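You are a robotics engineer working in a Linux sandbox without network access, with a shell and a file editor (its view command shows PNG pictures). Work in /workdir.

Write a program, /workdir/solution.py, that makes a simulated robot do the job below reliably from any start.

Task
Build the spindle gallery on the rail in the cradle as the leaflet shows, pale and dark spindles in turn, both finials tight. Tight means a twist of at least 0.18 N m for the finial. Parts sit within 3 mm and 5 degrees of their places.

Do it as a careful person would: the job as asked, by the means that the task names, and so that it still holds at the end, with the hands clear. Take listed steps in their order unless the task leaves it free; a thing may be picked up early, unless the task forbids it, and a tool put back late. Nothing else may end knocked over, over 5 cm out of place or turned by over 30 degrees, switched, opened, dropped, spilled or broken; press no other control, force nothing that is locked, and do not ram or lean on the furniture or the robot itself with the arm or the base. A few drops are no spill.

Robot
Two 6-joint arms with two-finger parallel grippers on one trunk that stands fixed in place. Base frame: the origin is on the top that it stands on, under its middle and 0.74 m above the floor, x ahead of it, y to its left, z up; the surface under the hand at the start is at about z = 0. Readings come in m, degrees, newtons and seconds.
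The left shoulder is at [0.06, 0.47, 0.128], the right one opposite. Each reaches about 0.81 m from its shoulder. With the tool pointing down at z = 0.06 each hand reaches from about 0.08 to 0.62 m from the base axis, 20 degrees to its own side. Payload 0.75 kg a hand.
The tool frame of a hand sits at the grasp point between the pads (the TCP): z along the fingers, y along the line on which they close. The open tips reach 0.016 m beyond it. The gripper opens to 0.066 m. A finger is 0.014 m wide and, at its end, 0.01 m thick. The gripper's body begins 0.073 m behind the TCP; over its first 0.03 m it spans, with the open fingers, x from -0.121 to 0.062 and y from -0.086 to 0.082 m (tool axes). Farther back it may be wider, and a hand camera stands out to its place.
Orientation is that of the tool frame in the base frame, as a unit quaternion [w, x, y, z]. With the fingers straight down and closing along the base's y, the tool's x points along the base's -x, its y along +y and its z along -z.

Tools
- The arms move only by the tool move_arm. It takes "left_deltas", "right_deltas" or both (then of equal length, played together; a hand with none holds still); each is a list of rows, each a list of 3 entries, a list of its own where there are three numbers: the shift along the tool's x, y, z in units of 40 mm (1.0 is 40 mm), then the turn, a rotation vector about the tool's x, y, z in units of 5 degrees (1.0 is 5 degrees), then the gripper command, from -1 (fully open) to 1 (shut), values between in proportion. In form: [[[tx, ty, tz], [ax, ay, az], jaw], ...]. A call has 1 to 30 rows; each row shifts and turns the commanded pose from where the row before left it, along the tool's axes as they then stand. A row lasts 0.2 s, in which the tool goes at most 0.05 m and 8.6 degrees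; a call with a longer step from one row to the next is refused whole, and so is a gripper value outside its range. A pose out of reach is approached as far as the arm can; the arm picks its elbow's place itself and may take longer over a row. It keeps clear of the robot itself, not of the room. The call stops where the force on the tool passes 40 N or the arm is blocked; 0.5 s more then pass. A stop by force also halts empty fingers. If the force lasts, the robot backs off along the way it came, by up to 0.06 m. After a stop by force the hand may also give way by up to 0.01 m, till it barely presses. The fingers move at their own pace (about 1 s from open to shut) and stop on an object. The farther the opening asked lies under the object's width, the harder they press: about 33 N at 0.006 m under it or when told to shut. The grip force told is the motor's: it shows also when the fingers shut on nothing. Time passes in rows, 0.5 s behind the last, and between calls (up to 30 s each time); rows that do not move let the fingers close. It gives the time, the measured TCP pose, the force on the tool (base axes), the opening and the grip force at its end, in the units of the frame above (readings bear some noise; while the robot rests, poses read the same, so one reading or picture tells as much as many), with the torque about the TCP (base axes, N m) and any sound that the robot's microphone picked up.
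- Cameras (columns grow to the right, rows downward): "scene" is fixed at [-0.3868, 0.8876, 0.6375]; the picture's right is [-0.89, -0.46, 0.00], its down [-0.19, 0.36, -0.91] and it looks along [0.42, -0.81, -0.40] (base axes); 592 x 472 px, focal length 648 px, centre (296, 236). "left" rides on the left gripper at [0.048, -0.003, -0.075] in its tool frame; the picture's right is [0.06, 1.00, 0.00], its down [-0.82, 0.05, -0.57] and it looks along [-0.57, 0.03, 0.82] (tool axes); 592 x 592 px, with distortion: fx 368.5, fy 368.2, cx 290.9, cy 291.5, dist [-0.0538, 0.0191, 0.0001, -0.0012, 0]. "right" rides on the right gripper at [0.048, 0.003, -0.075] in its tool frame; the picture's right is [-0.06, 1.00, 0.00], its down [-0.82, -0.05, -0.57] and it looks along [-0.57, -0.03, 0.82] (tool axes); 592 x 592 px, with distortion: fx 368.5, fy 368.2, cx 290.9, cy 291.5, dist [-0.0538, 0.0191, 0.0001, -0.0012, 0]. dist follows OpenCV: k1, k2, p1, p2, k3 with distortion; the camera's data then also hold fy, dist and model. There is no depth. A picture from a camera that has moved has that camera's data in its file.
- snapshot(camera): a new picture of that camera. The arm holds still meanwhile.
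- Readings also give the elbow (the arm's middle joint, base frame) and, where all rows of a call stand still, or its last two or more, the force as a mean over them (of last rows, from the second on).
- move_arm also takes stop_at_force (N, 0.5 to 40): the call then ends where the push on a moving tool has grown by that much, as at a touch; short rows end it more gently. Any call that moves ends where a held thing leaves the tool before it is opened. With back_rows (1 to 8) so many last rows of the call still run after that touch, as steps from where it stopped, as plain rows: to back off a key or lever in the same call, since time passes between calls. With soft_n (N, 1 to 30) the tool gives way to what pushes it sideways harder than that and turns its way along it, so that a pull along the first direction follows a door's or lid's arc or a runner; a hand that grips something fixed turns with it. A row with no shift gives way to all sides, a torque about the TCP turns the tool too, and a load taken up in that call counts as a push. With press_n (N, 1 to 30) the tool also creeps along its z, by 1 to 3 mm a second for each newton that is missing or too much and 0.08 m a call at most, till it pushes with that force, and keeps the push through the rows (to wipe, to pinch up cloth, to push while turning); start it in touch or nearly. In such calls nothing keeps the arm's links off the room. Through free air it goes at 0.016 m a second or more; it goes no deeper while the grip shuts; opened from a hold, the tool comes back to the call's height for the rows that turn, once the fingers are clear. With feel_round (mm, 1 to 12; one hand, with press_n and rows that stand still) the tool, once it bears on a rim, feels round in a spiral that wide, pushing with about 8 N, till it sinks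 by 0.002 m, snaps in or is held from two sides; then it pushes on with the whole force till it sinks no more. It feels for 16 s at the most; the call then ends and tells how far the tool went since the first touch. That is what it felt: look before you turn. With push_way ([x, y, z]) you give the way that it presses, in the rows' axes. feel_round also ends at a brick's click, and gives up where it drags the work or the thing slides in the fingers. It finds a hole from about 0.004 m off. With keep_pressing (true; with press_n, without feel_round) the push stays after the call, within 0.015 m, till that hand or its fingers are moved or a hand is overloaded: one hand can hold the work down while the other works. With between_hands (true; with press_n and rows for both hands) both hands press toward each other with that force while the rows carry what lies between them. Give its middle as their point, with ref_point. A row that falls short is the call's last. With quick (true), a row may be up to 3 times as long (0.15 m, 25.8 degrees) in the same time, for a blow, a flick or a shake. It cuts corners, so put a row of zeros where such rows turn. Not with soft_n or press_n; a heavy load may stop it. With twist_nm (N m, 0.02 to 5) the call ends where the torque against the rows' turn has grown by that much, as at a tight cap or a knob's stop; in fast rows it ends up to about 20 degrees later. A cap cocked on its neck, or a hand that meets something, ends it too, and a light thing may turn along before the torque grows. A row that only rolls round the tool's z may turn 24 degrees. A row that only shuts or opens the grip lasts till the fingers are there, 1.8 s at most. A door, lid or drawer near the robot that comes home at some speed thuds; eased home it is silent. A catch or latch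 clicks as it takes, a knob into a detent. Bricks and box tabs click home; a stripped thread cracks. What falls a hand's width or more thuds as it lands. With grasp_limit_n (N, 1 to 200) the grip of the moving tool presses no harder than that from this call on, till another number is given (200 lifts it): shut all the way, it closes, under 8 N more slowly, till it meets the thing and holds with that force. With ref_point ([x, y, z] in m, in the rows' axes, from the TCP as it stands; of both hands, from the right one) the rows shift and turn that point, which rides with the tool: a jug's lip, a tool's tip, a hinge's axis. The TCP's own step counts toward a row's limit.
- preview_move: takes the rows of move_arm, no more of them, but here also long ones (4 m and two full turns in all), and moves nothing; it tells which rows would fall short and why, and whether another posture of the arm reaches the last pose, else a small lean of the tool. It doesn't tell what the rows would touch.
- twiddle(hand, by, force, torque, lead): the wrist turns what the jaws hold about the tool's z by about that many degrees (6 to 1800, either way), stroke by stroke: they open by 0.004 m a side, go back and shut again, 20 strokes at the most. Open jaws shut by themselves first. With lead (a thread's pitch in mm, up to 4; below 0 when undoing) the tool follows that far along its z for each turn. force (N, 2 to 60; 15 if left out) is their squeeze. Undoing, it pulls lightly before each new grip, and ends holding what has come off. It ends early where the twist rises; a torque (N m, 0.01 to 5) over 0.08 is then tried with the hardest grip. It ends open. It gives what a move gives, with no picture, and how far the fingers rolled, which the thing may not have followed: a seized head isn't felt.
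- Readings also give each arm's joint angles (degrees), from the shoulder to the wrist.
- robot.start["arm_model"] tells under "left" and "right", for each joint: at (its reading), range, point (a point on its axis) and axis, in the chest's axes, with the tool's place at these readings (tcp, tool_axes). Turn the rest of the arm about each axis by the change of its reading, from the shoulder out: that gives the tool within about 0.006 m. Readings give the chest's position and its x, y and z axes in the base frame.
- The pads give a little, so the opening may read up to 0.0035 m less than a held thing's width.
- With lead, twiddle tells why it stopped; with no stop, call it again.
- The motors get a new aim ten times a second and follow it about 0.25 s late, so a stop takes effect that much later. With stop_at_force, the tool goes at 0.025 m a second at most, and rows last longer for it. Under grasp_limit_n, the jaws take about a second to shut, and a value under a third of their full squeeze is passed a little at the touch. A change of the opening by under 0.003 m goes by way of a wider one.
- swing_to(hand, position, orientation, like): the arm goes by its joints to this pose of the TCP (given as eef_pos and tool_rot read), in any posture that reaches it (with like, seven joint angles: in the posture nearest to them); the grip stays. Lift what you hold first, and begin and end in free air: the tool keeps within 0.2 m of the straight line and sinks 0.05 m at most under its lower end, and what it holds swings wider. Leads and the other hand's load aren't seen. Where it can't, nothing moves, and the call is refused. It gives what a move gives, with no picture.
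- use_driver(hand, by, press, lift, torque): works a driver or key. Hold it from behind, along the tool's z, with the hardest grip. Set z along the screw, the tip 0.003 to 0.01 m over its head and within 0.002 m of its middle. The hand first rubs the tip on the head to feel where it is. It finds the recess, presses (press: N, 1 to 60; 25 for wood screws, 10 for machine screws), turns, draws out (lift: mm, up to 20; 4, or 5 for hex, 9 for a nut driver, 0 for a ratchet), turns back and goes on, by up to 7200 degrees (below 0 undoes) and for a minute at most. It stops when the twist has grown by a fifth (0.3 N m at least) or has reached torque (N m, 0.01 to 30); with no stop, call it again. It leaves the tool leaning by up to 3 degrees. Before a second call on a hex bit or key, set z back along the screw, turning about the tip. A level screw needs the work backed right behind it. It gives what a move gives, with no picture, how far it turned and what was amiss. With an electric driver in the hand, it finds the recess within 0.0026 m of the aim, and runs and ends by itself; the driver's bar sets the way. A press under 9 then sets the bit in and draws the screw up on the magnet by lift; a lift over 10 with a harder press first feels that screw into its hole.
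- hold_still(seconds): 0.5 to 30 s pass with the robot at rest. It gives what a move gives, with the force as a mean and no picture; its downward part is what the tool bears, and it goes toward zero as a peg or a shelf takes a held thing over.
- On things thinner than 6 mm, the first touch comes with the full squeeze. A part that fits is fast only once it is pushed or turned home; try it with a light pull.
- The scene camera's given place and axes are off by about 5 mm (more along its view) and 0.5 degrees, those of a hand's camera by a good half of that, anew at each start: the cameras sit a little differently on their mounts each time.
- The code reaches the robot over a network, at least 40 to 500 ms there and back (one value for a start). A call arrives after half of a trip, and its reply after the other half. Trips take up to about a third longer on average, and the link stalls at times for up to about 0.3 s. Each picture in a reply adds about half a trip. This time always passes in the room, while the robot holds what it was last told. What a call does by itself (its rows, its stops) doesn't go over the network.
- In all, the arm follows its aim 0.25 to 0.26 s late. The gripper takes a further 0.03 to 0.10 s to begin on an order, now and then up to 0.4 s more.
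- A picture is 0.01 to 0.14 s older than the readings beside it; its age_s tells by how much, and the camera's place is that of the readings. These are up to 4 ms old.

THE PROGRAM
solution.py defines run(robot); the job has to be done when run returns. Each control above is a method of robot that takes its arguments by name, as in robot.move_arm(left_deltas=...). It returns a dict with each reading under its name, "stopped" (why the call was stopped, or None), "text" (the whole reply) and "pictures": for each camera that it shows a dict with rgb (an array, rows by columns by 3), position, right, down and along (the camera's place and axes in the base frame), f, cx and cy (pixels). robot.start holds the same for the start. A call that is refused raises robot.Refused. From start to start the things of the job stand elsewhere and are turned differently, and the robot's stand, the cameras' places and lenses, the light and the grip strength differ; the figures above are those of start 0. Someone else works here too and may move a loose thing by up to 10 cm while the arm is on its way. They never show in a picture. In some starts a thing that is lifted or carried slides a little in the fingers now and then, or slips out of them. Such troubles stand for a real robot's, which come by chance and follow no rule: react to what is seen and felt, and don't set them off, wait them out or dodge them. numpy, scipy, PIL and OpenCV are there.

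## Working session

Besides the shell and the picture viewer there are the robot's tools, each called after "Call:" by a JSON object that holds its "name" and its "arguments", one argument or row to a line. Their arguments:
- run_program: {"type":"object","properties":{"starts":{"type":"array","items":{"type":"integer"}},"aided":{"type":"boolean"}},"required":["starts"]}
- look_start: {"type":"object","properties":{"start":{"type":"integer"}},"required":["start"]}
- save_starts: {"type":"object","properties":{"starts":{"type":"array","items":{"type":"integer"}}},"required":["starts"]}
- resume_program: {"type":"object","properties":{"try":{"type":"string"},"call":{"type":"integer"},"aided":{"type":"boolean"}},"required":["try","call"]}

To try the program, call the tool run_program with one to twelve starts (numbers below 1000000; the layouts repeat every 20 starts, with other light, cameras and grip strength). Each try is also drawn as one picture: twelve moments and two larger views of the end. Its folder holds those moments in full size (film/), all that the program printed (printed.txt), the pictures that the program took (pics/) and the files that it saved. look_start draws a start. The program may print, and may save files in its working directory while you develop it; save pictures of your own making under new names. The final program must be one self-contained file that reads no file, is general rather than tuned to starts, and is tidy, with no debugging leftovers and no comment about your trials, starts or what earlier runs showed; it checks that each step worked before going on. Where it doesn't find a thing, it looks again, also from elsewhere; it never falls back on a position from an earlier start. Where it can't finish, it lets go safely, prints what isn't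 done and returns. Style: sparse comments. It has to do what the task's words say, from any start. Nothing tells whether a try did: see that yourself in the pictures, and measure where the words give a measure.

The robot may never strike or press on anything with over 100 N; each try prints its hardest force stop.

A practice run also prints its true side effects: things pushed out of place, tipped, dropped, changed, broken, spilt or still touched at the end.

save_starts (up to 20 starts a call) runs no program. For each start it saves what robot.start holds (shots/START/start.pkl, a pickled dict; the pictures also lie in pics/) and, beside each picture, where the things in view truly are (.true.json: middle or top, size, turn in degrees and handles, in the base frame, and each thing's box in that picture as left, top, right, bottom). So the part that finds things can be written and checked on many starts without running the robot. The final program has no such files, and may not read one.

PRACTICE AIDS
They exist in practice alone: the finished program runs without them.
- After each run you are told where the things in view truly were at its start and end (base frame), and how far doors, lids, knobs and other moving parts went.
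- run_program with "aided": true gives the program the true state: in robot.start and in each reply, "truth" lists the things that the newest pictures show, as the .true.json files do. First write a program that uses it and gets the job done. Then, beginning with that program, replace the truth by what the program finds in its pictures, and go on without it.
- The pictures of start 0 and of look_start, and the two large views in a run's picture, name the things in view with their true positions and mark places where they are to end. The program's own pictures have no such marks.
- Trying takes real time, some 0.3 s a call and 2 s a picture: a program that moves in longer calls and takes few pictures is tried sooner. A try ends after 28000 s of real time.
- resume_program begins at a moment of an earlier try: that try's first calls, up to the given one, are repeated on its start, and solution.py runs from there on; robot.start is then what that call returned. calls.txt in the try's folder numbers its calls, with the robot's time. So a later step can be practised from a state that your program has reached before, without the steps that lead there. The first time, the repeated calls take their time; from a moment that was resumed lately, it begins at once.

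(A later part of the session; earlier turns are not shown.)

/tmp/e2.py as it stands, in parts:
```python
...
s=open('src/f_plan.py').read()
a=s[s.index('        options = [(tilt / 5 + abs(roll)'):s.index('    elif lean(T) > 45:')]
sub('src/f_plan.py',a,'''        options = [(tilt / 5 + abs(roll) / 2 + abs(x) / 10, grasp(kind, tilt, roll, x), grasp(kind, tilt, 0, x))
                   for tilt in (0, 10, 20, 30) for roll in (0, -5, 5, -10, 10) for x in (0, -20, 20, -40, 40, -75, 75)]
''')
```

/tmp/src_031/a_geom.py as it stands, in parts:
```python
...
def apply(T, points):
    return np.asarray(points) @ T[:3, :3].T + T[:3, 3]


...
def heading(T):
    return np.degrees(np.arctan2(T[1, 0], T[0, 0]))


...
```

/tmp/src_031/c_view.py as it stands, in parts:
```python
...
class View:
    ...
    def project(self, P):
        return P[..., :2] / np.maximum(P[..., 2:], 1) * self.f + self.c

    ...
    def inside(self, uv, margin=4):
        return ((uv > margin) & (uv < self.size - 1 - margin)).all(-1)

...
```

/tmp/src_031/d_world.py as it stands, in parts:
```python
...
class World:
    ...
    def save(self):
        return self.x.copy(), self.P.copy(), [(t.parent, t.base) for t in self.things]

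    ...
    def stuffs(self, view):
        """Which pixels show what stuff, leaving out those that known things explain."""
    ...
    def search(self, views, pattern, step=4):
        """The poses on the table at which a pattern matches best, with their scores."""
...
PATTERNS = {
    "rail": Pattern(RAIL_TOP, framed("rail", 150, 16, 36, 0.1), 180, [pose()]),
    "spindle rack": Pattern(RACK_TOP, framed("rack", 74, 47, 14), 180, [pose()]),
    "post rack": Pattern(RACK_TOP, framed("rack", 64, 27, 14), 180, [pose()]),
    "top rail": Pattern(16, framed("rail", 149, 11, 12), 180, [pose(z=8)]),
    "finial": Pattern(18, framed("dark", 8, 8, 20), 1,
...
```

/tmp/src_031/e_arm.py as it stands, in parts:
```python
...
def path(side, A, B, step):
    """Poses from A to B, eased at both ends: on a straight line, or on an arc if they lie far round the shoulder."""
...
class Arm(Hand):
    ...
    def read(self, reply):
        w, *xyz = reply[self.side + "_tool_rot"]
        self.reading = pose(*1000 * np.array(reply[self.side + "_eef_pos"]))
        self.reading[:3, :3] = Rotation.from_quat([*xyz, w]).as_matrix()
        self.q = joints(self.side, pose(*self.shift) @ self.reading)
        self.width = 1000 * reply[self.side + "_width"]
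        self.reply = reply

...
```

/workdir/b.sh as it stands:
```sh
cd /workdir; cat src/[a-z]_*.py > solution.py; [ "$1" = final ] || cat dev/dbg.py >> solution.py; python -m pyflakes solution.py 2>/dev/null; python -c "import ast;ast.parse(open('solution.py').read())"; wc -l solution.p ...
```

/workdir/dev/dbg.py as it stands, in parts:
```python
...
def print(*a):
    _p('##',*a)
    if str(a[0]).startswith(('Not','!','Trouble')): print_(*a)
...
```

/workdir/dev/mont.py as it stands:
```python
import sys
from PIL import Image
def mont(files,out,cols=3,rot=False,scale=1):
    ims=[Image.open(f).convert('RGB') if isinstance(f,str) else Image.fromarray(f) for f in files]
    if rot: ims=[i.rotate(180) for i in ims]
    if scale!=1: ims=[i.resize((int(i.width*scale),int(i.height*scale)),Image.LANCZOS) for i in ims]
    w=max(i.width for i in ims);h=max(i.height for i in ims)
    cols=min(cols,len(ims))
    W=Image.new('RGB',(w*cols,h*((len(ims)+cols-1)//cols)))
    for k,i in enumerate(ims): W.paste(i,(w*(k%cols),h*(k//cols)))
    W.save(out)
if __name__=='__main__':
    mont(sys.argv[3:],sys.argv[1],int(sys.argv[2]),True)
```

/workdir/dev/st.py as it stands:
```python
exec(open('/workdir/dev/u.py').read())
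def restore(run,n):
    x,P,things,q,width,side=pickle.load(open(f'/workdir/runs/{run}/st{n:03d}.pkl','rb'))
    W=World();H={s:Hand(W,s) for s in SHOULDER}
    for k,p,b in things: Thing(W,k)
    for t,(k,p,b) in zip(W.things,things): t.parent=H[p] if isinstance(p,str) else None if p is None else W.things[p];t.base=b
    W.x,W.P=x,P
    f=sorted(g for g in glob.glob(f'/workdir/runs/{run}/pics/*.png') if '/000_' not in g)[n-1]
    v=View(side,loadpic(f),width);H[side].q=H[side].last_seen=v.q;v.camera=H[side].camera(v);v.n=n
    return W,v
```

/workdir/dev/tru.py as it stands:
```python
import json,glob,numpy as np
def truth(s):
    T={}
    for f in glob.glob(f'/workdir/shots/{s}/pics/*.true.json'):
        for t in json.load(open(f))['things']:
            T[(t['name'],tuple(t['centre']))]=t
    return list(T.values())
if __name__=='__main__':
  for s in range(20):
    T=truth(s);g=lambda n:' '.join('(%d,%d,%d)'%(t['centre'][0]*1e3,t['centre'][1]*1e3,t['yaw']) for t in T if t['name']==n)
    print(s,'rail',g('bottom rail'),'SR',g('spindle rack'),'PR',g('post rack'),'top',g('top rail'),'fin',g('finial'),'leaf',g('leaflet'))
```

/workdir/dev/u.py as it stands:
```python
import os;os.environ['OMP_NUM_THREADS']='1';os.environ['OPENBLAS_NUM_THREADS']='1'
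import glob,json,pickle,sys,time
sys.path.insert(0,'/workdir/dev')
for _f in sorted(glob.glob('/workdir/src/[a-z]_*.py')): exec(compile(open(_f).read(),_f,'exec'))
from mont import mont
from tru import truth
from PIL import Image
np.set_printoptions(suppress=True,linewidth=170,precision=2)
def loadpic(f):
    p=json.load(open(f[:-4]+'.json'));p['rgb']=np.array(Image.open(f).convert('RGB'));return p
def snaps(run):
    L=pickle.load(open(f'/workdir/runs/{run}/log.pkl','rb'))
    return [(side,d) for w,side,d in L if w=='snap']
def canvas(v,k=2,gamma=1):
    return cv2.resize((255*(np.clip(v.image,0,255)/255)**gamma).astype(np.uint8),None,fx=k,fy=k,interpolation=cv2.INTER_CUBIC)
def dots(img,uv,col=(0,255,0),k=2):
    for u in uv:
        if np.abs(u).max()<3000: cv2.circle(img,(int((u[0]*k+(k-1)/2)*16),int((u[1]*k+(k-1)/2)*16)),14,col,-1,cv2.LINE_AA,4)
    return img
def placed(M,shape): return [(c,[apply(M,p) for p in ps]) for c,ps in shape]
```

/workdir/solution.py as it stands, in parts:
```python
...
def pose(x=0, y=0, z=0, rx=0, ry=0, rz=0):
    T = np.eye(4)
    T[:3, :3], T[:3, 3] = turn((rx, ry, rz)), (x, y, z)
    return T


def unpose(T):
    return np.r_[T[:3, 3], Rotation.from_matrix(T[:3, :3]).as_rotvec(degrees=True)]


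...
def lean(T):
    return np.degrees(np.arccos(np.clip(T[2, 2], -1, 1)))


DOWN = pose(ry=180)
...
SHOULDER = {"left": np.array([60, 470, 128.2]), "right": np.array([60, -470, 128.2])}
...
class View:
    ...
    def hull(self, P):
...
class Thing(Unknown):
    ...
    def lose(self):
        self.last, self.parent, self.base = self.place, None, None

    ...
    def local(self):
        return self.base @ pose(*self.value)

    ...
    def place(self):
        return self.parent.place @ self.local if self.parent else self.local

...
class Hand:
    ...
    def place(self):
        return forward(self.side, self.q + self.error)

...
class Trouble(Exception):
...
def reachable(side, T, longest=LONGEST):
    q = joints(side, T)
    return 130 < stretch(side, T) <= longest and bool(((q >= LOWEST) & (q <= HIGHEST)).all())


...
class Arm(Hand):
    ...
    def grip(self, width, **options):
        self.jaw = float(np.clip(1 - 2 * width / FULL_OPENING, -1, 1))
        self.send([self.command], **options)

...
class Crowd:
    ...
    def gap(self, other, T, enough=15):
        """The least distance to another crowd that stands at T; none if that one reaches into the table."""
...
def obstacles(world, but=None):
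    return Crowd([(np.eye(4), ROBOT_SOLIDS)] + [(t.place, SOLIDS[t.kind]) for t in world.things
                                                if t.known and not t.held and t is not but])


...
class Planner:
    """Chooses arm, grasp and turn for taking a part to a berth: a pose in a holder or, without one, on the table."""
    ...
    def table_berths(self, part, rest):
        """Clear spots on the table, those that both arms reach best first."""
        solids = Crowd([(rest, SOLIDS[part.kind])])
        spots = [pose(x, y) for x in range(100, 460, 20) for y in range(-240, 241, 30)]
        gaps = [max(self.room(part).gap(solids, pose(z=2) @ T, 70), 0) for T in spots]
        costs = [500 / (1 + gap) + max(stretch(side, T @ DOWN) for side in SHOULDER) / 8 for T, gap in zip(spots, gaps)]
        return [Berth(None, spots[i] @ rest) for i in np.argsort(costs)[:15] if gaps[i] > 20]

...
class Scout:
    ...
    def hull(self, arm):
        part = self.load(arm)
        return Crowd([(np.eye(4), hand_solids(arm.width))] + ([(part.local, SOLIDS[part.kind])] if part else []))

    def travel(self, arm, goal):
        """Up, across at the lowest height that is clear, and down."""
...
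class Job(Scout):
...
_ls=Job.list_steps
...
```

```bash
cd /workdir; grep -l "slipped out\|left the tool" runs/*/printed.txt runs/*/dbg.txt | xargs -n1 dirname | sort -u | while read d; do echo "$d $(grep -h -m1 "slipped out\|left the tool" $d/printed.txt $d/dbg.txt | head -1 | cut -c1-170)"; done; ls runs | wc -l; cat runs/0{18,19,2,30,31}*/printed.txt | grep Trouble | sed 's/[0-9.]\+/N/g' | cut -c1-80 | sort | uniq -c | sort -rn
```

```text
runs/013_start42 ! Trouble: stopped in row 7 (left hand): the held thing left the tool; the commanded pose is now the measured one
runs/013_start47 ! Trouble: the post has slipped out
runs/016_start66    roll 140 {'step': 5, 'twist_nm': 0.27} q5 -38.2 T [0.02, 0.0, 0.02] F [-0.1, 1.5, -0.4] w 0.0 stopped in row 25 (left hand): the held thing left the tool; the commande
runs/016_start67 ! Trouble: stopped in row 7 (left hand): the held thing left the tool; the commanded pose is now the measured one
176
     19 ! Trouble: there is no way to bring the finial to its seat
     16 ! Trouble: the top rail does not go down
     11 ! Trouble: the finial is not where it was
      8 ! Trouble: the rail is not where it was expected
      6 Trouble: there is no way to bring the top rail to its seat
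      6 Trouble: the finial is nowhere to be seen
      6 ! Trouble: there is no way to bring the post to its seat
      4 Trouble: the finial is not where it was
      3 Trouble: the top rail is not where it was
      3 ! Trouble: the hand does not get to the post
      2 ! Trouble: the right hand fell short
      1 Trouble: the pale does not go into its seat
      1 Trouble: the finial does not come tight
      1 <run_path>NTrouble: stopped in row N (right hand): the force on the tool passed 
      1 ! Trouble: the top rail is not where it was
      1 ! Trouble: the top rail does not go over the spindles
      1 ! Trouble: the finial is not on its stud
      1     raise Trouble(selfNreply["stopped"])
```

```bash
cd /workdir; for r in 013_start42 013_start47 016_start67; do echo == $r; grep -B7 -A3 -m1 "slipped out\|left the tool" runs/$r/dbg.txt | cut -c1-150; grep -v shifted runs/$r/printed.txt | tail -4 | cut -c1-100; done
```

```text
== 013_start42
   fit 49 pale held 0.07 189 step [ 1.81  0.22 -0.03 -0.    1.57  0.  ] sd [1.14 0.17 0.4  0.41 1.85 0.51] local [-4.44  0.05 -8.37 -0.15 35.21 -0.15]
   fit 49 pale held 0.21 182 step [-1.55 -1.03  2.11  0.53  3.94  0.  ] sd [0.91 0.11 0.5  0.28 1.18 0.51] local [ -7.61   0.   -23.27  -0.15  35.21  
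   fit 49 pale held 0.13 193 step [ 3.1  -0.39  3.93  0.09  0.02  0.  ] sd [1.05 0.11 0.48 0.34 3.31 0.51] local [  0.47   0.03 -11.83  -0.12  55.21  
   fit 49 pale held 0.22 140 step [ 2.8   0.25 -0.05 -0.92 -7.92  0.01] sd [0.63 0.1  0.89 0.33 1.06 0.51] local [  0.47   0.03 -11.83  -0.17  15.21  
## ! shifted 49 pale held 0.22 [  0.   0.   0.  -0. -20.   0.]
   fit 49 rail  0.31 417 step [ 1.09  0.83 -1.59  0.2  -0.26  0.13] sd [0.95 0.16 0.35 0.18 0.25 0.1 ]
##   hover [[6.4, -1.4, -1.7]]
## ! Trouble: stopped in row 7 (left hand): the held thing left the tool; the commanded pose is now the measured one
   send l 1  -> [329.4 -95.5  43.4] F [-4.1, 6.0, -1.0] w 10.1 
   send l 6  -> [324.5 -91.1 110.7] F [-2.6, 5.9, -17.9] w 10.1 
## pale left 8.9 lean 35 [-30.   0.  55.]
Not done: top rail
Not done: finial
Not done: finial
real 681 cpu 113 looks 109
== 013_start47
   fit 140 post held 0.54 137 step [-2.7  -0.5  -0.34  0.09  0.86  0.08] sd [0.5  0.11 0.24 0.19 1.35 0.5 ] local [-19.38  -0.33 -17.74   0.35  61.78 
   fit 140 post held 0.38 157 step [ 3.57 -0.83 -0.57  0.74 -6.16  0.15] sd [0.75 0.13 0.35 0.24 1.66 0.5 ] local [ -5.54   0.05 -13.13   0.3   80.92 
   fit 140 post held 0.21 141 step [-0.54 -0.23 -1.36  1.51  2.31  0.05] sd [0.86 0.12 0.48 0.25 2.7  0.5 ] local [ -5.54   0.05 -13.13   0.14  40.92 
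## ! shifted 140 post held 0.54 [ -2.7  -0.5 -14.3   0.1   0.9   0.1]
   fit 140 rail  None 0 step [0. 0. 0. 0. 0. 0.] sd [0.98 1.47 1.25 0.42 0.24 0.29]
   send r 2  -> [298.6  93.3 122.8] F [0.0, -1.2, 8.6] w 4.2 
look 141 right t 367.6 at [298.4  93.  122.3] w 4.2
## ! Trouble: the post has slipped out
   send r 1  -> [298.4  93.4 123. ] F [0.2, 2.0, 0.5] w 14.1 
   send r 6  -> [297.9  92.3 192.7] F [-0.8, 0.1, -3.1] w 14.1 
## post right 7.2 lean 20 [-128.    0.   62.]
Not done: top rail
Not done: finial
Not done: finial
real 1227 cpu 114 looks 293
== 016_start67
look 119 left t 390.3 at [384.5  58.4  20.1] w 41.5
   fit 119 top rail  1.0 [1. 1.] 268 step [-0.01  0.06  0.13 -0.02 -0.02 -0.  ] sd [0.96 0.05 0.14 0.36 0.13 0.03]
   send l 1 {'grasp_limit_n': 200} -> [383.9  58.9  18.1] F [-1.7, 0.5, 4.6] w 23.0 
   send l 3  -> [384.   59.9  35.5] F [-1.2, 1.3, -3.7] w 23.0 
   send l 3  -> [382.9  61.6  70.6] F [-1.4, 1.5, -3.9] w 23.0 
look 120 left t 394.1 at [382.9  61.3  70.8] w 23.0
   fit 120 top rail held 1.0 [1. 1.] 270 step [ 0.98 -0.01 -0.03 -0.44  0.28  0.46] sd [1.02 0.16 0.19 1.35 0.14 0.03] local [  1.21  -0.01 -10.17  -0
## ! Trouble: stopped in row 7 (left hand): the held thing left the tool; the commanded pose is now the measured one
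   send l 1  -> [369.3  58.8 153.9] F [-1.6, 1.2, -0.4] w 10.1 
   send l 4  -> [370.6  58.4 205.8] F [-7.5, 9.4, -5.5] w 10.1 
   send l 21  -> [263.6 122.8 307.4] F [4.6, -7.2, 5.9] w 10.1 
! retry top rail [[0.9, 0.8, 27.7], [0.9, -0.6, 31.1]]
! retry top rail [[7.6, 0.9, 19.1], [7.6, 0.4, 21.1]]
! retry top rail [[2.0, 1.9, 7.3], [1.9, 0.2, 9.5]]
real 2004 cpu 161 looks 250
```

```bash
cd /workdir; grep -n "locate post\|Trouble\|^## post\|fit .* post  " runs/035_start108/dbg.txt | cut -c1-130 | sed -n 1,60p | awk 'NR<22 || NR>45'; for r in 101 104 105; do echo == $r; grep  "locate \(post\|pale\|dark\) [TF]\|Trouble" runs/035_start$r/dbg.txt | uniq -c| cut -c1-100; done
```

```text
36:locate post rack True [ 240.3 -333.8   -0. ] -87.2
56:## post right 5.4 lean 20 [-128.    0.   62.]
84:## Trouble: rehearsal
94:   fit 17 post  0.04 [0.04 0.02] 23 step [-0.25  0.13  3.6   0.05  0.07 -0.02] sd [0.52 0.52 1.65 0.38 0.35 0.32]
95:   fit 17 post  0.08 [0.08 0.2 ] 60 step [ 1.77  1.44  2.53  0.16 -0.19 -0.06] sd [0.95 0.74 1.5  0.38 0.35 0.52]
96:locate post False
100:   fit 17 post  0.57 [0.57 0.78] 21 step [-1.35  2.08  5.2   0.17  0.32 -0.2 ] sd [1.29 1.01 2.17 0.41 0.39 0.41]
101:   fit 18 post  None [0.54 0.51] 13 step [-2.24  4.34  4.04  0.42  0.43 -0.3 ] sd [1.22 0.57 1.85 0.42 0.36 0.44]
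102:   fit 17 post  0.15 [0.15 0.25] 60 step [ 1.59  3.41  2.36  0.32 -0.17  0.11] sd [1.12 0.65 1.79 0.38 0.4  0.6 ]
103:   fit 18 post  0.59 [0.59 0.65] 22 step [ 2.24  3.09  1.35  0.34 -0.2   0.07] sd [1.13 0.32 2.04 0.39 0.41 0.64]
104:locate post False
108:   fit 17 post  0.5 [0.5  0.73] 20 step [-2.63  2.58  4.11  0.27  0.48 -0.14] sd [1.33 1.02 2.11 0.41 0.36 0.41]
109:   fit 19 post  0.52 [0.52 0.69] 21 step [-4.62 -8.8  -1.53 -0.66  0.32  0.81] sd [1.06 1.05 2.73 0.42 0.37 0.45]
110:   fit 17 post  0.15 [0.15 0.26] 59 step [ 1.86  2.59  1.85  0.32 -0.21 -0.01] sd [1.2  0.68 1.95 0.39 0.44 0.61]
111:   fit 18 post  None [0.6  0.67] 15 step [ 7.44  2.44 13.55  0.25 -0.89 -0.07] sd [2.4  0.43 4.29 0.41 0.5  0.66]
112:locate post False
116:   fit 20 post  0.19 [0.19 0.38] 68 step [-0.11  0.27  3.67  0.    0.08 -0.02] sd [0.56 0.49 0.84 0.36 0.34 0.32]
117:   fit 17 post  0.26 [0.26 0.3 ] 35 step [-4.82 -9.49 -0.19 -0.72  0.38  0.7 ] sd [1.36 0.93 2.07 0.42 0.37 0.45]
118:   fit 17 post  0.08 [0.08 0.2 ] 60 step [ 2.21  1.85  3.23  0.16 -0.19 -0.02] sd [0.94 0.77 1.48 0.36 0.35 0.51]
119:   fit 18 post  0.45 [0.45 0.59] 20 step [ 2.84 -3.21  1.96 -0.3  -0.37 -0.15] sd [1.11 0.38 2.   0.38 0.4  0.63]
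120:locate post False
160:locate post False
163:   fit 20 post  0.24 [0.24 0.35] 68 step [-1.05  2.83  3.16  0.22  0.26 -0.17] sd [1.58 0.74 1.39 0.41 0.37 0.41]
164:   fit 25 post  0.22 [0.22 0.24] 64 step [-1.69  2.43  4.39  0.41  0.27 -0.02] sd [1.59 0.69 1.25 0.44 0.36 0.4 ]
165:   fit 23 post  0.39 [0.39 0.37] 66 step [ 3.9  -0.45 -1.3  -0.16 -0.64 -0.  ] sd [0.31 0.25 2.34 0.41 0.31 0.61]
166:   fit 25 post  0.18 [0.18 0.24] 62 step [-4.61  2.23  1.81  0.35  0.57  0.22] sd [0.56 0.76 2.5  0.37 0.35 0.63]
167:locate post False
172:   fit 20 post  0.28 [0.28 0.39] 69 step [-1.07  2.86  3.23  0.21  0.26 -0.18] sd [1.59 0.73 1.41 0.41 0.37 0.42]
173:   fit 27 post  0.06 [0.06 0.1 ] 65 step [-0.02  0.01  0.01  0.01 -0.02 -0.  ] sd [0.44 0.59 1.45 0.4  0.34 0.33]
174:   fit 23 post  0.39 [0.39 0.37] 66 step [ 3.95 -0.41 -1.27 -0.15 -0.65 -0.01] sd [0.31 0.25 2.32 0.41 0.31 0.61]
175:   fit 25 post  0.18 [0.18 0.24] 62 step [-4.55  2.27  1.8   0.35  0.57  0.22] sd [0.55 0.76 2.48 0.37 0.35 0.63]
176:locate post False
180:   fit 28 post  0.0 [0. 0.] 69 step [ 0.03 -0.01 -0.02  0.01  0.    0.  ] sd [0.5  0.45 2.15 0.41 0.36 0.33]
181:   fit 20 post  0.26 [0.26 0.38] 69 step [-1.15  2.7   3.2   0.22  0.27 -0.16] sd [1.59 0.74 1.4  0.41 0.37 0.42]
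182:   fit 23 post  0.39 [0.39 0.37] 66 step [ 3.9  -0.37 -1.26 -0.14 -0.64 -0.  ] sd [0.31 0.25 2.32 0.41 0.31 0.61]
183:   fit 25 post  0.18 [0.18 0.24] 62 step [-4.63  2.29  1.82  0.35  0.58  0.22] sd [0.55 0.75 2.48 0.37 0.35 0.63]
== 101
      1 ## Trouble: rehearsal
      1 locate post False
      1 locate post True [ 312.3 -183.6   11. ] -99.6
      1 locate post True [ 303.7 -183.8   11.1] 52.8
== 104
      1 ## Trouble: rehearsal
      1 locate pale True [166.  267.5   7. ] 48.1
      1 locate pale True [169.7 269.    7. ] 48.4
== 105
      1 ## Trouble: rehearsal
      1 locate dark True [447.5  37.1   7. ] 1.4
      1 locate dark True [446.   36.8   7. ] -39.1
```

```bash
cd /workdir; grep -n "locate post\|Trouble\|^## post" runs/035_start108/dbg.txt | cut -c1-100 | cut -d: -f2- | uniq -c; grep -n "^look" runs/035_start108/dbg.txt | sed -n '17,24p;43,50p' | cut -c1-80; python - <<'E'
exec(open('/workdir/dev/st.py').read())
W,v=restore('035_start108',20)
vs=[restore('035_start108',n)[1] for n in (17,18,19,20)]
for sc,T in W.search(vs,PATTERNS['post']): print(round(sc,2),T[:2,3],heading(T))
ims=[]
for v in vs:
    uv=v.project(apply(inv(v.camera),np.array([[155,-110,11.]])))[0];print(uv)
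    st=W.stuffs(v);im=np.clip(v.image,0,255).astype(np.uint8);m=np.dstack([st['reddish'],st['bare'],st['dark']]).astype(np.uint8)*255
    if v.inside(uv[None])[0]:
        x,y=np.clip(uv.astype(int),100,492);ims.append(np.vstack([im[y-100:y+100,x-100:x+100],m[y-100:y+100,x-100:x+100]]))
Image.fromarray(np.hstack(ims)).save('/tmp/a.png')
E
```

```text
      1 locate post rack True [ 240.3 -333.8   -0. ] -87.2
      1 ## post right 5.4 lean 20 [-128.    0.   62.]
      1 ## Trouble: rehearsal
     26 locate post False
      1 ## Trouble: the post is nowhere to be seen
      1 locate post False
      1 locate post True [ 238.7 -370.3   54.9] -87.6
      1 ## post right 5.7 lean 20 [-128.    0.   62.]
92:look 17 right t 102.0 at [ 169.  -140.2  302.8] w 65.9
98:look 18 right t 107.0 at [ 282.  -161.1  301.4] w 65.9
106:look 19 right t 113.3 at [194.4 -27.2 296.1] w 65.9
114:look 20 right t 122.1 at [ 140.4 -260.6  300.5] w 65.9
123:look 21 left t 135.2 at [195.   28.  297.7] w 66.1
132:look 22 right t 148.3 at [  79.4 -249.3  297.8] w 65.9
139:look 23 right t 155.9 at [ 272.8 -341.3  300.2] w 65.9
147:look 24 right t 163.1 at [ 379.3 -279.9  300.1] w 65.9
295:look 43 left t 413.5 at [256.2  69.3 306.1] w 66.1
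299:look 44 right t 421.6 at [ 170.7 -140.3  298.7] w 65.9
305:look 45 right t 425.8 at [ 278.6 -158.3  299.4] w 65.9
315:look 46 right t 435.6 at [ 233.6 -300.1  143.2] w 41.7
319:look 47 right t 438.5 at [ 231.5 -299.6   98.6] w 41.7
323:look 48 right t 441.0 at [ 230.9 -300.1   75.1] w 41.7
327:look 49 right t 442.8 at [ 230.8 -300.1   64.7] w 41.7
333:look 50 right t 447.6 at [ 233.  -301.   115.5] w 21.1
0.44 [-122.5  352.5] 104.0
0.44 [ 520.  -227.5] 168.0
0.42 [ 232.5 -280. ] 0.0
0.42 [-122.5  382.5] 104.0
[318.78  74.95]
[ 351.75 -116.12]
[187.    50.24]
[282.48 249.95]
```

View /tmp/a.png

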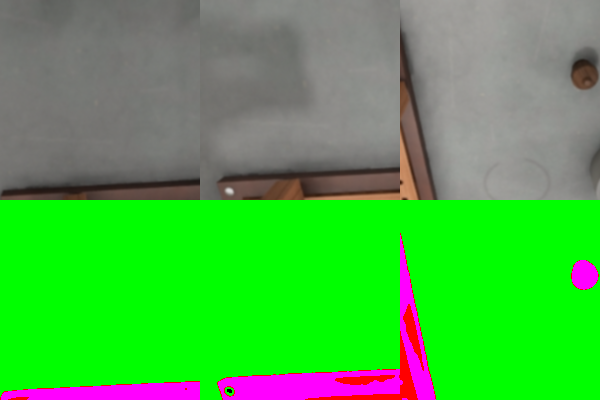

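```bash
cd /workdir; cat > dev/lie.py <<'EOF'

# ---- practice only: the debug build itself lays one part on its side on the open table
_K=int(re.findall(r'\d+',os.getcwd())[-1]);KIND=['post','finial','post','finial','dark'][_K%5];_ONCE=[1]
def list_steps(self):
    _ls(self);S=self.steps
    self.steps=S[:1]+[s for s in S if s[0]=='finial'][:1] if KIND=='finial' else [s for s in S if s[0]==KIND][:1]
Job.list_steps=list_steps
_del=Job.deliver
def deliver(self,arm,part,berths):
    if _ONCE and part.kind==KIND:
        _ONCE.pop()
        for b in Planner(self.world,self.penalty).table_berths(part,pose(z=50))[_K%3:]:
            T=pose(*b.local[:2,3],70 if KIND!='finial' else 45,rz=np.sign(SHOULDER[arm.side][1])*-60)@pose(rx=0,ry=-(25 if KIND!='finial' else 50))@DOWN
            if KIND!='finial': T=T@inv(part.local)@pose(0,0,0,*unpose(part.local)[3:])
            if reachable(arm.side,T) and obstacles(self.world).gap(self.hull(arm),T)>12: break
        self.travel(arm,T);print('! let go at',part.place[:3,3].round(),round(lean(part.place)))
        arm.grip(60);part.lose()
        _plan=Planner.plan
        Planner.plan=lambda s,parts,*a:_plan(s,[p for p in parts if p is part],*a)
        raise Trouble('rehearsal')
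    _del(self,arm,part,berths)
Job.deliver=deliver
def screw(self,finial):
    print('! finial on stud');self.busy.grip(48);self.steps=self.steps[:1]
Job.screw=screw
EOF
sh b.sh; cat dev/lie.py >> solution.py
```

```text
1665 solution.py
```

Call:
{"name": "run_program", "arguments": {
  "starts": [100,101,102,103,104,105,106,107]
}}

```text
start 100: the program ran to its end; ended at 305 s after 155 calls; force stops 0; side effects: none; picture: runs/036_start100/film.png
truly, at the start (base frame, m): top rail middle [0.324, -0.176, 0.008], turned -102.0 degrees; pale spindle middle [0.158, 0.213, 0.047], turned -65.0 degrees; dark spindle middle [0.188, 0.147, 0.047], turned -65.0 degrees; pale spindle middle [0.173, 0.18, 0.047], turned -65.0 degrees; dark spindle middle [0.203, 0.114, 0.047], turned -65.0 degrees; pale spindle middle [0.239, 0.17, 0.047], turned -65.0 degrees; dark spindle middle [0.209, 0.236, 0.047], turned -65.0 degrees; pale spindle middle [0.224, 0.203, 0.047], turned -65.0 degrees; corner post middle [0.218, -0.329, 0.054], turned -125.0 degrees; corner post middle [0.177, -0.386, 0.054], turned -125.0 degrees; finial middle [0.057, -0.258, 0.018], turned 67.0 degrees; finial middle [0.124, -0.104, 0.018], turned -138.0 degrees; bottom rail middle [0.24, -0.088, 0.018], turned -90.0 degrees; leaflet middle [0.512, -0.12, 0.133], turned -90.0 degrees; spindle rack middle [0.206, 0.175, 0.01], turned -65.0 degrees; post rack middle [0.197, -0.357, 0.01], turned -125.0 degrees
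truly, at the end (base frame, m): top rail middle [0.324, -0.176, 0.008], turned -102.0 degrees; pale spindle middle [0.158, 0.213, 0.047], turned -65.0 degrees; dark spindle middle [0.188, 0.147, 0.047], turned -65.0 degrees; pale spindle middle [0.173, 0.18, 0.047], turned -65.0 degrees; dark spindle middle [0.203, 0.114, 0.047], turned -65.0 degrees; pale spindle middle [0.239, 0.17, 0.047], turned -65.0 degrees; dark spindle middle [0.209, 0.236, 0.047], turned -65.0 degrees; pale spindle middle [0.224, 0.203, 0.047], turned -65.0 degrees; corner post middle [0.24, 0.039, 0.062], turned -90.0 degrees; corner post middle [0.176, -0.386, 0.054], turned -125.0 degrees; finial middle [0.057, -0.258, 0.018], turned 67.0 degrees; finial middle [0.124, -0.104, 0.018], turned -138.0 degrees; post rack middle [0.197, -0.358, 0.01], turned -125.0 degrees; spindle rack middle [0.206, 0.175, 0.01], turned -65.0 degrees; leaflet middle [0.512, -0.12, 0.133], turned -90.0 degrees; guide disc middle [0.31, -0.818, 0.006], turned -90.0 degrees
! let go at [144.   8.  51.] 25
Trouble: rehearsal
! shifted 33 post held 0.4 [ 0.  0. -7. -0.  0.  0.]
Trouble: the rail is not where it was expected
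! shifted 35 post held 0.76 [-0.4  0.  24.   0.3  0.   0.8]
Trouble: the rail is not where it was expected
! shifted 38 post held 0.69 [ 2.4  0.  -1.1 -0.4  2.1  0.1]
! shifted 48 post held 0.83 [ 0.  -0.  -2.8 -0.1 -0.4 -0.1]
real 600 cpu 74 looks 53

start 101: the program ran to its end; ended at 359 s after 161 calls; force stops 0; side effects: none; picture: runs/036_start101/film.png
truly, at the start (base frame, m): top rail middle [0.319, -0.037, 0.008], turned -91.0 degrees; pale spindle middle [0.202, 0.267, 0.047], turned -57.0 degrees; dark spindle middle [0.242, 0.207, 0.047], turned -57.0 degrees; pale spindle middle [0.222, 0.237, 0.047], turned -57.0 degrees; dark spindle middle [0.261, 0.177, 0.047], turned -57.0 degrees; pale spindle middle [0.289, 0.238, 0.047], turned -57.0 degrees; dark spindle middle [0.249, 0.298, 0.047], turned -57.0 degrees; pale spindle middle [0.269, 0.268, 0.047], turned -57.0 degrees; corner post middle [0.266, -0.328, 0.054], turned -94.0 degrees; corner post middle [0.261, -0.397, 0.054], turned -94.0 degrees; finial middle [0.352, -0.261, 0.018], turned -21.0 degrees; finial middle [0.38, -0.338, 0.018], turned 8.0 degrees; spindle rack middle [0.255, 0.237, 0.01], turned -57.0 degrees; bottom rail middle [0.24, -0.088, 0.018], turned -90.0 degrees; leaflet middle [0.492, -0.085, 0.133], turned -92.0 degrees; post rack middle [0.263, -0.363, 0.01], turned -94.0 degrees
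truly, at the end (base frame, m): top rail middle [0.319, -0.037, 0.008], turned -91.0 degrees; pale spindle middle [0.202, 0.267, 0.047], turned -57.0 degrees; dark spindle middle [0.242, 0.207, 0.047], turned -57.0 degrees; pale spindle middle [0.222, 0.237, 0.047], turned -57.0 degrees; dark spindle middle [0.261, 0.177, 0.047], turned -57.0 degrees; pale spindle middle [0.289, 0.238, 0.047], turned -57.0 degrees; dark spindle middle [0.249, 0.298, 0.047], turned -57.0 degrees; pale spindle middle [0.269, 0.268, 0.047], turned -57.0 degrees; corner post middle [0.266, -0.328, 0.054], turned -95.0 degrees; corner post middle [0.235, 0.04, 0.063], turned 0.0 degrees; finial middle [0.352, -0.261, 0.018], turned -21.0 degrees; finial middle [0.371, -0.056, 0.014], turned -43.0 degrees; post rack middle [0.263, -0.362, 0.01], turned -95.0 degrees; spindle rack middle [0.255, 0.237, 0.01], turned -57.0 degrees; guide disc middle [0.31, -0.818, 0.006], turned -90.0 degrees
! let go at [141. -22.  37.] 51
Trouble: rehearsal
Trouble: the fingers missed the finial
Trouble: the fingers missed the finial
Trouble: the fingers missed the finial
! shifted 52 finial held 0.65 [  2.6   0.7   0.1  -0.1 -20.5   0. ]
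! finial on stud
real 582 cpu 83 looks 55

start 102: the program ran to its end; ended at 175 s after 79 calls; force stops 0; side effects: none; picture: runs/036_start102/film.png
truly, at the start (base frame, m): top rail middle [0.458, -0.118, 0.008], turned -85.0 degrees; pale spindle middle [0.266, 0.274, 0.047], turned -122.0 degrees; dark spindle middle [0.228, 0.213, 0.047], turned -122.0 degrees; pale spindle middle [0.247, 0.244, 0.047], turned -122.0 degrees; dark spindle middle [0.209, 0.183, 0.047], turned -122.0 degrees; pale spindle middle [0.275, 0.184, 0.047], turned -122.0 degrees; dark spindle middle [0.314, 0.244, 0.047], turned -122.0 degrees; pale spindle middle [0.294, 0.214, 0.047], turned -122.0 degrees; corner post middle [0.406, -0.37, 0.054], turned -117.0 degrees; corner post middle [0.374, -0.432, 0.054], turned -117.0 degrees; finial middle [0.221, -0.45, 0.018], turned 32.0 degrees; finial middle [0.168, -0.274, 0.018], turned 161.0 degrees; spindle rack middle [0.261, 0.214, 0.01], turned -122.0 degrees; bottom rail middle [0.34, -0.088, 0.018], turned -90.0 degrees; leaflet middle [0.603, -0.117, 0.133], turned -91.0 degrees; post rack middle [0.39, -0.401, 0.01], turned -117.0 degrees
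truly, at the end (base frame, m): top rail middle [0.458, -0.118, 0.008], turned -85.0 degrees; pale spindle middle [0.266, 0.274, 0.047], turned -122.0 degrees; dark spindle middle [0.228, 0.213, 0.047], turned -122.0 degrees; pale spindle middle [0.247, 0.244, 0.047], turned -122.0 degrees; dark spindle middle [0.209, 0.183, 0.047], turned -122.0 degrees; pale spindle middle [0.275, 0.184, 0.047], turned -122.0 degrees; dark spindle middle [0.314, 0.244, 0.047], turned -122.0 degrees; pale spindle middle [0.294, 0.214, 0.047], turned -122.0 degrees; corner post middle [0.406, -0.37, 0.054], turned -117.0 degrees; corner post middle [0.34, 0.039, 0.062], turned 90.0 degrees; finial middle [0.221, -0.45, 0.018], turned 32.0 degrees; finial middle [0.168, -0.274, 0.018], turned 161.0 degrees; post rack middle [0.39, -0.401, 0.01], turned -117.0 degrees; spindle rack middle [0.261, 0.214, 0.01], turned -122.0 degrees
! let go at [148.  13.  51.] 9
Trouble: rehearsal
real 313 cpu 44 looks 28

start 103: the program ran to its end; ended at 194 s after 102 calls; force stops 0; side effects: none; picture: runs/036_start103/film.png
truly, at the start (base frame, m): top rail middle [0.365, -0.194, 0.008], turned -92.0 degrees; pale spindle middle [0.314, 0.263, 0.047], turned -91.0 degrees; dark spindle middle [0.313, 0.191, 0.047], turned -91.0 degrees; pale spindle middle [0.313, 0.227, 0.047], turned -91.0 degrees; dark spindle middle [0.312, 0.155, 0.047], turned -91.0 degrees; pale spindle middle [0.369, 0.19, 0.047], turned -91.0 degrees; dark spindle middle [0.37, 0.262, 0.047], turned -91.0 degrees; pale spindle middle [0.369, 0.226, 0.047], turned -91.0 degrees; corner post middle [0.288, -0.353, 0.054], turned -116.0 degrees; corner post middle [0.257, -0.416,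 0.054], turned -116.0 degrees; finial middle [0.153, -0.108, 0.018], turned -19.0 degrees; finial middle [0.5, -0.364, 0.018], turned 175.0 degrees; spindle rack middle [0.341, 0.209, 0.01], turned -91.0 degrees; bottom rail middle [0.29, -0.088, 0.018], turned -90.0 degrees; leaflet middle [0.523, 0.04, 0.133], turned -86.0 degrees; post rack middle [0.272, -0.385, 0.01], turned -116.0 degrees
truly, at the end (base frame, m): top rail middle [0.365, -0.194, 0.008], turned -92.0 degrees; pale spindle middle [0.314, 0.263, 0.047], turned -91.0 degrees; dark spindle middle [0.313, 0.191, 0.047], turned -91.0 degrees; pale spindle middle [0.313, 0.227, 0.047], turned -91.0 degrees; dark spindle middle [0.312, 0.155, 0.047], turned -91.0 degrees; pale spindle middle [0.369, 0.19, 0.047], turned -91.0 degrees; dark spindle middle [0.37, 0.262, 0.047], turned -91.0 degrees; pale spindle middle [0.369, 0.226, 0.047], turned -91.0 degrees; corner post middle [0.29, 0.04, 0.062], turned -90.0 degrees; corner post middle [0.256, -0.416, 0.054], turned -115.0 degrees; finial middle [0.245, 0.2, 0.014], turned -169.0 degrees; finial middle [0.5, -0.364, 0.018], turned 175.0 degrees; post rack middle [0.271, -0.385, 0.01], turned -115.0 degrees; spindle rack middle [0.341, 0.209, 0.01], turned -91.0 degrees
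! shifted 15 post held 0.68 [-0.   0.  -0.1  0.2  0.5 -0.1]
! let go at [184.   7.  41.] 51
Trouble: rehearsal
! shifted 27 finial  0.58 [ 3.5 -3.8 -0.  -0.  -0.  -1.3]
! shifted 32 finial held 0.57 [  1.1  -0.1   0.3  -0.2 -11.    0. ]
! shifted 34 finial held 0.62 [ 0.2 -0.  -0.3 -0.1 -5.4 -0. ]
! finial on stud
real 379 cpu 57 looks 38

start 104: the program ran to its end; ended at 173 s after 81 calls; force stops 0; side effects: none; picture: runs/036_start104/film.png
truly, at the start (base frame, m): top rail middle [0.389, -0.061, 0.008], turned -92.0 degrees; pale spindle middle [0.204, 0.305, 0.047], turned -51.0 degrees; dark spindle middle [0.249, 0.249, 0.047], turned -51.0 degrees; pale spindle middle [0.226, 0.277, 0.047], turned -51.0 degrees; dark spindle middle [0.271, 0.221, 0.047], turned -51.0 degrees; pale spindle middle [0.292, 0.284, 0.047], turned -51.0 degrees; dark spindle middle [0.247, 0.34, 0.047], turned -51.0 degrees; pale spindle middle [0.27, 0.312, 0.047], turned -51.0 degrees; corner post middle [0.2, -0.299, 0.054], turned -59.0 degrees; corner post middle [0.236, -0.359, 0.054], turned -59.0 degrees; finial middle [0.181, -0.166, 0.018], turned 109.0 degrees; finial middle [0.428, -0.401, 0.018], turned -25.0 degrees; bottom rail middle [0.29, -0.038, 0.018], turned -90.0 degrees; spindle rack middle [0.259, 0.28, 0.01], turned -51.0 degrees; leaflet middle [0.539, -0.035, 0.133], turned -94.0 degrees; post rack middle [0.218, -0.329, 0.01], turned -59.0 degrees
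truly, at the end (base frame, m): top rail middle [0.389, -0.061, 0.008], turned -92.0 degrees; pale spindle middle [0.203, 0.305, 0.047], turned -51.0 degrees; dark spindle middle [0.248, 0.249, 0.047], turned -51.0 degrees; pale spindle middle [0.226, 0.277, 0.047], turned -51.0 degrees; dark spindle middle [0.271, 0.221, 0.047], turned -51.0 degrees; pale spindle middle [0.292, 0.284, 0.047], turned -51.0 degrees; dark spindle middle [0.29, -0.098, 0.055], turned 148.0 degrees; pale spindle middle [0.269, 0.312, 0.047], turned -51.0 degrees; corner post middle [0.2, -0.299, 0.054], turned -59.0 degrees; corner post middle [0.236, -0.359, 0.054], turned -59.0 degrees; finial middle [0.181, -0.166, 0.018], turned 109.0 degrees; finial middle [0.428, -0.401, 0.018], turned -25.0 degrees; post rack middle [0.218, -0.329, 0.01], turned -59.0 degrees; spindle rack middle [0.259, 0.28, 0.01], turned -51.0 degrees; guide disc middle [0.36, -0.768, 0.006], turned -90.0 degrees
! let go at [189. -12.  54.] 5
Trouble: rehearsal
real 318 cpu 44 looks 29

start 105: the program ran to its end; ended at 188 s after 83 calls; force stops 0; side effects: none; picture: runs/036_start105/film.png
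truly, at the start (base frame, m): top rail middle [0.435, -0.24, 0.008], turned -101.0 degrees; pale spindle middle [0.369, 0.213, 0.047], turned -67.0 degrees; dark spindle middle [0.397, 0.147, 0.047], turned -67.0 degrees; pale spindle middle [0.383, 0.18, 0.047], turned -67.0 degrees; dark spindle middle [0.411, 0.114, 0.047], turned -67.0 degrees; pale spindle middle [0.448, 0.169, 0.047], turned -67.0 degrees; dark spindle middle [0.42, 0.235, 0.047], turned -67.0 degrees; pale spindle middle [0.434, 0.202, 0.047], turned -67.0 degrees; corner post middle [0.289, -0.364, 0.054], turned -70.0 degrees; corner post middle [0.313, -0.43, 0.054], turned -70.0 degrees; finial middle [0.153, -0.251, 0.018], turned -112.0 degrees; finial middle [0.165, -0.103, 0.018], turned -31.0 degrees; spindle rack middle [0.416, 0.174, 0.01], turned -67.0 degrees; bottom rail middle [0.34, -0.088, 0.018], turned -90.0 degrees; post rack middle [0.301, -0.397, 0.01], turned -70.0 degrees; leaflet middle [0.608, -0.106, 0.133], turned -92.0 degrees
truly, at the end (base frame, m): top rail middle [0.435, -0.24, 0.008], turned -101.0 degrees; pale spindle middle [0.369, 0.213, 0.047], turned -67.0 degrees; dark spindle middle [0.397, 0.147, 0.047], turned -67.0 degrees; pale spindle middle [0.383, 0.18, 0.047], turned -67.0 degrees; dark spindle middle [0.411, 0.114, 0.047], turned -67.0 degrees; pale spindle middle [0.448, 0.169, 0.047], turned -67.0 degrees; dark spindle middle [0.42, 0.235, 0.047], turned -67.0 degrees; pale spindle middle [0.434, 0.202, 0.047], turned -67.0 degrees; corner post middle [0.34, 0.039, 0.062], turned 91.0 degrees; corner post middle [0.313, -0.431, 0.054], turned -70.0 degrees; finial middle [0.153, -0.251, 0.018], turned -112.0 degrees; finial middle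 [0.165, -0.103, 0.018], turned -31.0 degrees; post rack middle [0.301, -0.398, 0.01], turned -70.0 degrees; spindle rack middle [0.416, 0.174, 0.01], turned -67.0 degrees
! let go at [149.  14.  52.] 9
Trouble: rehearsal
real 356 cpu 55 looks 30

start 106: the program ran to its end; ended at 273 s after 136 calls; force stops 0; side effects: none; picture: runs/036_start106/film.png
truly, at the start (base frame, m): top rail middle [0.292, -0.083, 0.008], turned -106.0 degrees; pale spindle middle [0.06, 0.341, 0.047], turned -98.0 degrees; dark spindle middle [0.05, 0.269, 0.047], turned -98.0 degrees; pale spindle middle [0.055, 0.305, 0.047], turned -98.0 degrees; dark spindle middle [0.045, 0.234, 0.047], turned -98.0 degrees; pale spindle middle [0.105, 0.262, 0.047], turned -98.0 degrees; dark spindle middle [0.115, 0.333, 0.047], turned -98.0 degrees; pale spindle middle [0.11, 0.297, 0.047], turned -98.0 degrees; corner post middle [0.181, -0.276, 0.054], turned -85.0 degrees; corner post middle [0.186, -0.346, 0.054], turned -85.0 degrees; finial middle [0.019, -0.287, 0.018], turned 35.0 degrees; finial middle [0.284, -0.466, 0.018], turned 27.0 degrees; leaflet middle [0.462, -0.062, 0.133], turned -89.0 degrees; bottom rail middle [0.19, -0.038, 0.018], turned -90.0 degrees; spindle rack middle [0.08, 0.283, 0.01], turned -98.0 degrees; post rack middle [0.184, -0.311, 0.01], turned -85.0 degrees
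truly, at the end (base frame, m): top rail middle [0.292, -0.083, 0.008], turned -106.0 degrees; pale spindle middle [0.06, 0.341, 0.047], turned -98.0 degrees; dark spindle middle [0.05, 0.269, 0.047], turned -98.0 degrees; pale spindle middle [0.055, 0.305, 0.047], turned -98.0 degrees; dark spindle middle [0.045, 0.234, 0.047], turned -98.0 degrees; pale spindle middle [0.105, 0.262, 0.047], turned -98.0 degrees; dark spindle middle [0.115, 0.333, 0.047], turned -98.0 degrees; pale spindle middle [0.11, 0.297, 0.047], turned -98.0 degrees; corner post middle [0.19, 0.09, 0.062], turned -90.0 degrees; corner post middle [0.186, -0.346, 0.054], turned -85.0 degrees; finial middle [0.019, -0.287, 0.018], turned 35.0 degrees; finial middle [0.19, 0.09, 0.123], turned 42.0 degrees; post rack middle [0.183, -0.311, 0.01], turned -85.0 degrees; spindle rack middle [0.08, 0.283, 0.01], turned -98.0 degrees
! let go at [101. -52.  37.] 51
Trouble: rehearsal
! finial on stud
real 474 cpu 70 looks 48

start 107: the program ran to its end; ended at 169 s after 80 calls; force stops 0; side effects: none; picture: runs/036_start107/film.png
truly, at the start (base frame, m): top rail middle [0.38, 0.059, 0.008], turned -93.0 degrees; pale spindle middle [0.239, 0.402, 0.047], turned -89.0 degrees; dark spindle middle [0.24, 0.33, 0.047], turned -89.0 degrees; pale spindle middle [0.239, 0.366, 0.047], turned -89.0 degrees; dark spindle middle [0.24, 0.294, 0.047], turned -89.0 degrees; pale spindle middle [0.296, 0.331, 0.047], turned -89.0 degrees; dark spindle middle [0.295, 0.403, 0.047], turned -89.0 degrees; pale spindle middle [0.295, 0.367, 0.047], turned -89.0 degrees; corner post middle [0.252, -0.218, 0.054], turned -124.0 degrees; corner post middle [0.213, -0.276,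 0.054], turned -124.0 degrees; finial middle [0.274, -0.39, 0.018], turned -53.0 degrees; finial middle [0.125, -0.337, 0.018], turned -67.0 degrees; bottom rail middle [0.29, 0.012, 0.018], turned -90.0 degrees; leaflet middle [0.538, -0.065, 0.133], turned -85.0 degrees; post rack middle [0.232, -0.247, 0.01], turned -124.0 degrees; spindle rack middle [0.267, 0.348, 0.01], turned -89.0 degrees
truly, at the end (base frame, m): top rail middle [0.38, 0.059, 0.008], turned -93.0 degrees; pale spindle middle [0.239, 0.402, 0.047], turned -89.0 degrees; dark spindle middle [0.24, 0.33, 0.047], turned -89.0 degrees; pale spindle middle [0.239, 0.366, 0.047], turned -89.0 degrees; dark spindle middle [0.24, 0.294, 0.047], turned -89.0 degrees; pale spindle middle [0.296, 0.331, 0.047], turned -89.0 degrees; dark spindle middle [0.295, 0.403, 0.047], turned -89.0 degrees; pale spindle middle [0.295, 0.367, 0.047], turned -89.0 degrees; corner post middle [0.29, 0.139, 0.062], turned -89.0 degrees; corner post middle [0.213, -0.276, 0.054], turned -124.0 degrees; finial middle [0.274, -0.39, 0.018], turned -53.0 degrees; finial middle [0.125, -0.337, 0.018], turned -67.0 degrees; spindle rack middle [0.267, 0.348, 0.01], turned -89.0 degrees; post rack middle [0.232, -0.247, 0.01], turned -124.0 degrees; guide disc middle [0.36, -0.718, 0.006], turned -90.0 degrees; rubber drum middle [0.36, -0.818, 0.025], turned -90.0 degrees
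! let go at [189.  13.  55.] 10
Trouble: rehearsal
real 306 cpu 46 looks 29
```

```bash
cd /workdir; for r in 103 101; do echo == $r; sed -n '/Trouble: rehearsal/,$p' runs/036_start$r/dbg.txt | grep "^##\|locate\|fit .* finial" | grep -v sight | cut -c1-60 | awk '{k=$1 $2 $3; if ($1=="fit"){ if(k==p){printf " %s",($4=="held"?$5:$4)} else {printf "\n%s %s %s",$2,($4=="held"?"held":""),($4=="held"?$5:$4)}} else printf "\n%s",$0; p=k}' | tr '\n' '|' | cut -c1-2200; echo; done; python - <<'E'
exec(open('/workdir/dev/u.py').read())
fs=[f'/workdir/runs/036_start103/v{n:03d}.jpg' for n in (24,25,26,27,29,31,32,34)]
ims=[cv2.resize(cv2.imread(f)[200:900,240:940],(320,320)) for f in fs if os.path.exists(f)]
while len(ims)<8: ims.append(ims[0]*0)
cv2.imwrite('/tmp/a.png',np.vstack([np.hstack(ims[:4]),np.hstack(ims[4:8])]))
E
```

```text
== 103
|## Trouble: rehearsal|26  0.14 0.89|locate finial True [139.7 -55.8  18. ] -5.0|## finial left 0.0 lean 0 [128.   0. 117.]|27  0.5 0.58|## ! shifted 27 finial  0.58 [ 3.5 -3.8 -0.  -0.  -0.  -1.3]|28  0.62 0.62|29  0.62 0.66|30  0.62 0.6|31 held 0.67 0.61 0.61|32 held 0.41 0.5 0.49 0.51 0.43 0.54 0.57 0.55 0.44 0.43 0.5 0.57|## ! shifted 32 finial held 0.57 [  1.1  -0.1   0.3  -0.2 -1|33 held 0.54 0.61 0.47|34 held 0.53 0.62 0.5|## ! shifted 34 finial held 0.62 [ 0.2 -0.  -0.3 -0.1 -5.4 -|35 held 0.62 0.63 0.57|36 held 0.68 0.63 0.6|37 held 0.67 0.68 0.65|38 held 0.68 0.68 0.56|##   pushed [[-0.3, 0.1, 3.1]]|## ! finial on stud

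== 101
|## Trouble: rehearsal|26  0.12 0.82 0.38 0.45 0.37 0.6 0.61 0.51 0.48 0.44|locate finial True [144.6 -62.7  18. ] 5.1|## finial left 0.5 lean 0 [-128.    0.  117.]|27  0.69 0.7|28  0.75 0.74|29  0.57 0.56|30  0.51 0.51|## Trouble: the fingers missed the finial|32  0.04 0.85 0.3 0.54 0.44 0.51 0.57 0.55 0.39 0.45|locate finial True [141.4 -64.   18. ] -3.6|## finial left 0.6 lean 0 [-128.    0.  117.]|33  0.67 0.63|34  0.48 0.44|35  0.51 0.51|36  0.54 0.55|37  0.51 0.48|38  0.55 0.56|## Trouble: the fingers missed the finial|40  0.0 0.87 0.34 0.52 0.32 0.47 0.6 0.53 0.37 0.5|locate finial True [139.2 -64.2  18. ] -3.4|## finial left 0.6 lean 0 [-128.    0.  117.]|41  0.73 0.71|42  0.72 0.74|43  0.62 0.64|44  0.56 0.57|## Trouble: the fingers missed the finial|46  0.05 0.82 0.31 0.49 0.31 0.52 0.55 0.59 0.43 0.52|locate finial True [136.8 -63.4  18. ] -3.1|## finial left 0.6 lean 0 [-128.    0.  117.]|47  0.63 0.62|48  0.55 0.51|49  0.62 0.61|50  0.53 0.52|51 held 0.35 0.42 0.42 0.42 0.39 0.41 0.42 0.34 0.41 0.33 0.32 0.41|52 held 0.53 0.53 0.53 0.51 0.44 0.53 0.48 0.48 0.37 0.31 0.38 0.65|## ! shifted 52 finial held 0.65 [  2.6   0.7   0.1  -0.1 -2|53 held 0.64 0.65 0.63|54 held 0.67 0.68 0.49|55 held 0.64 0.65 0.52|##   pushed [[1.9, -1.5, 2.8]]|## ! finial on stud
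```

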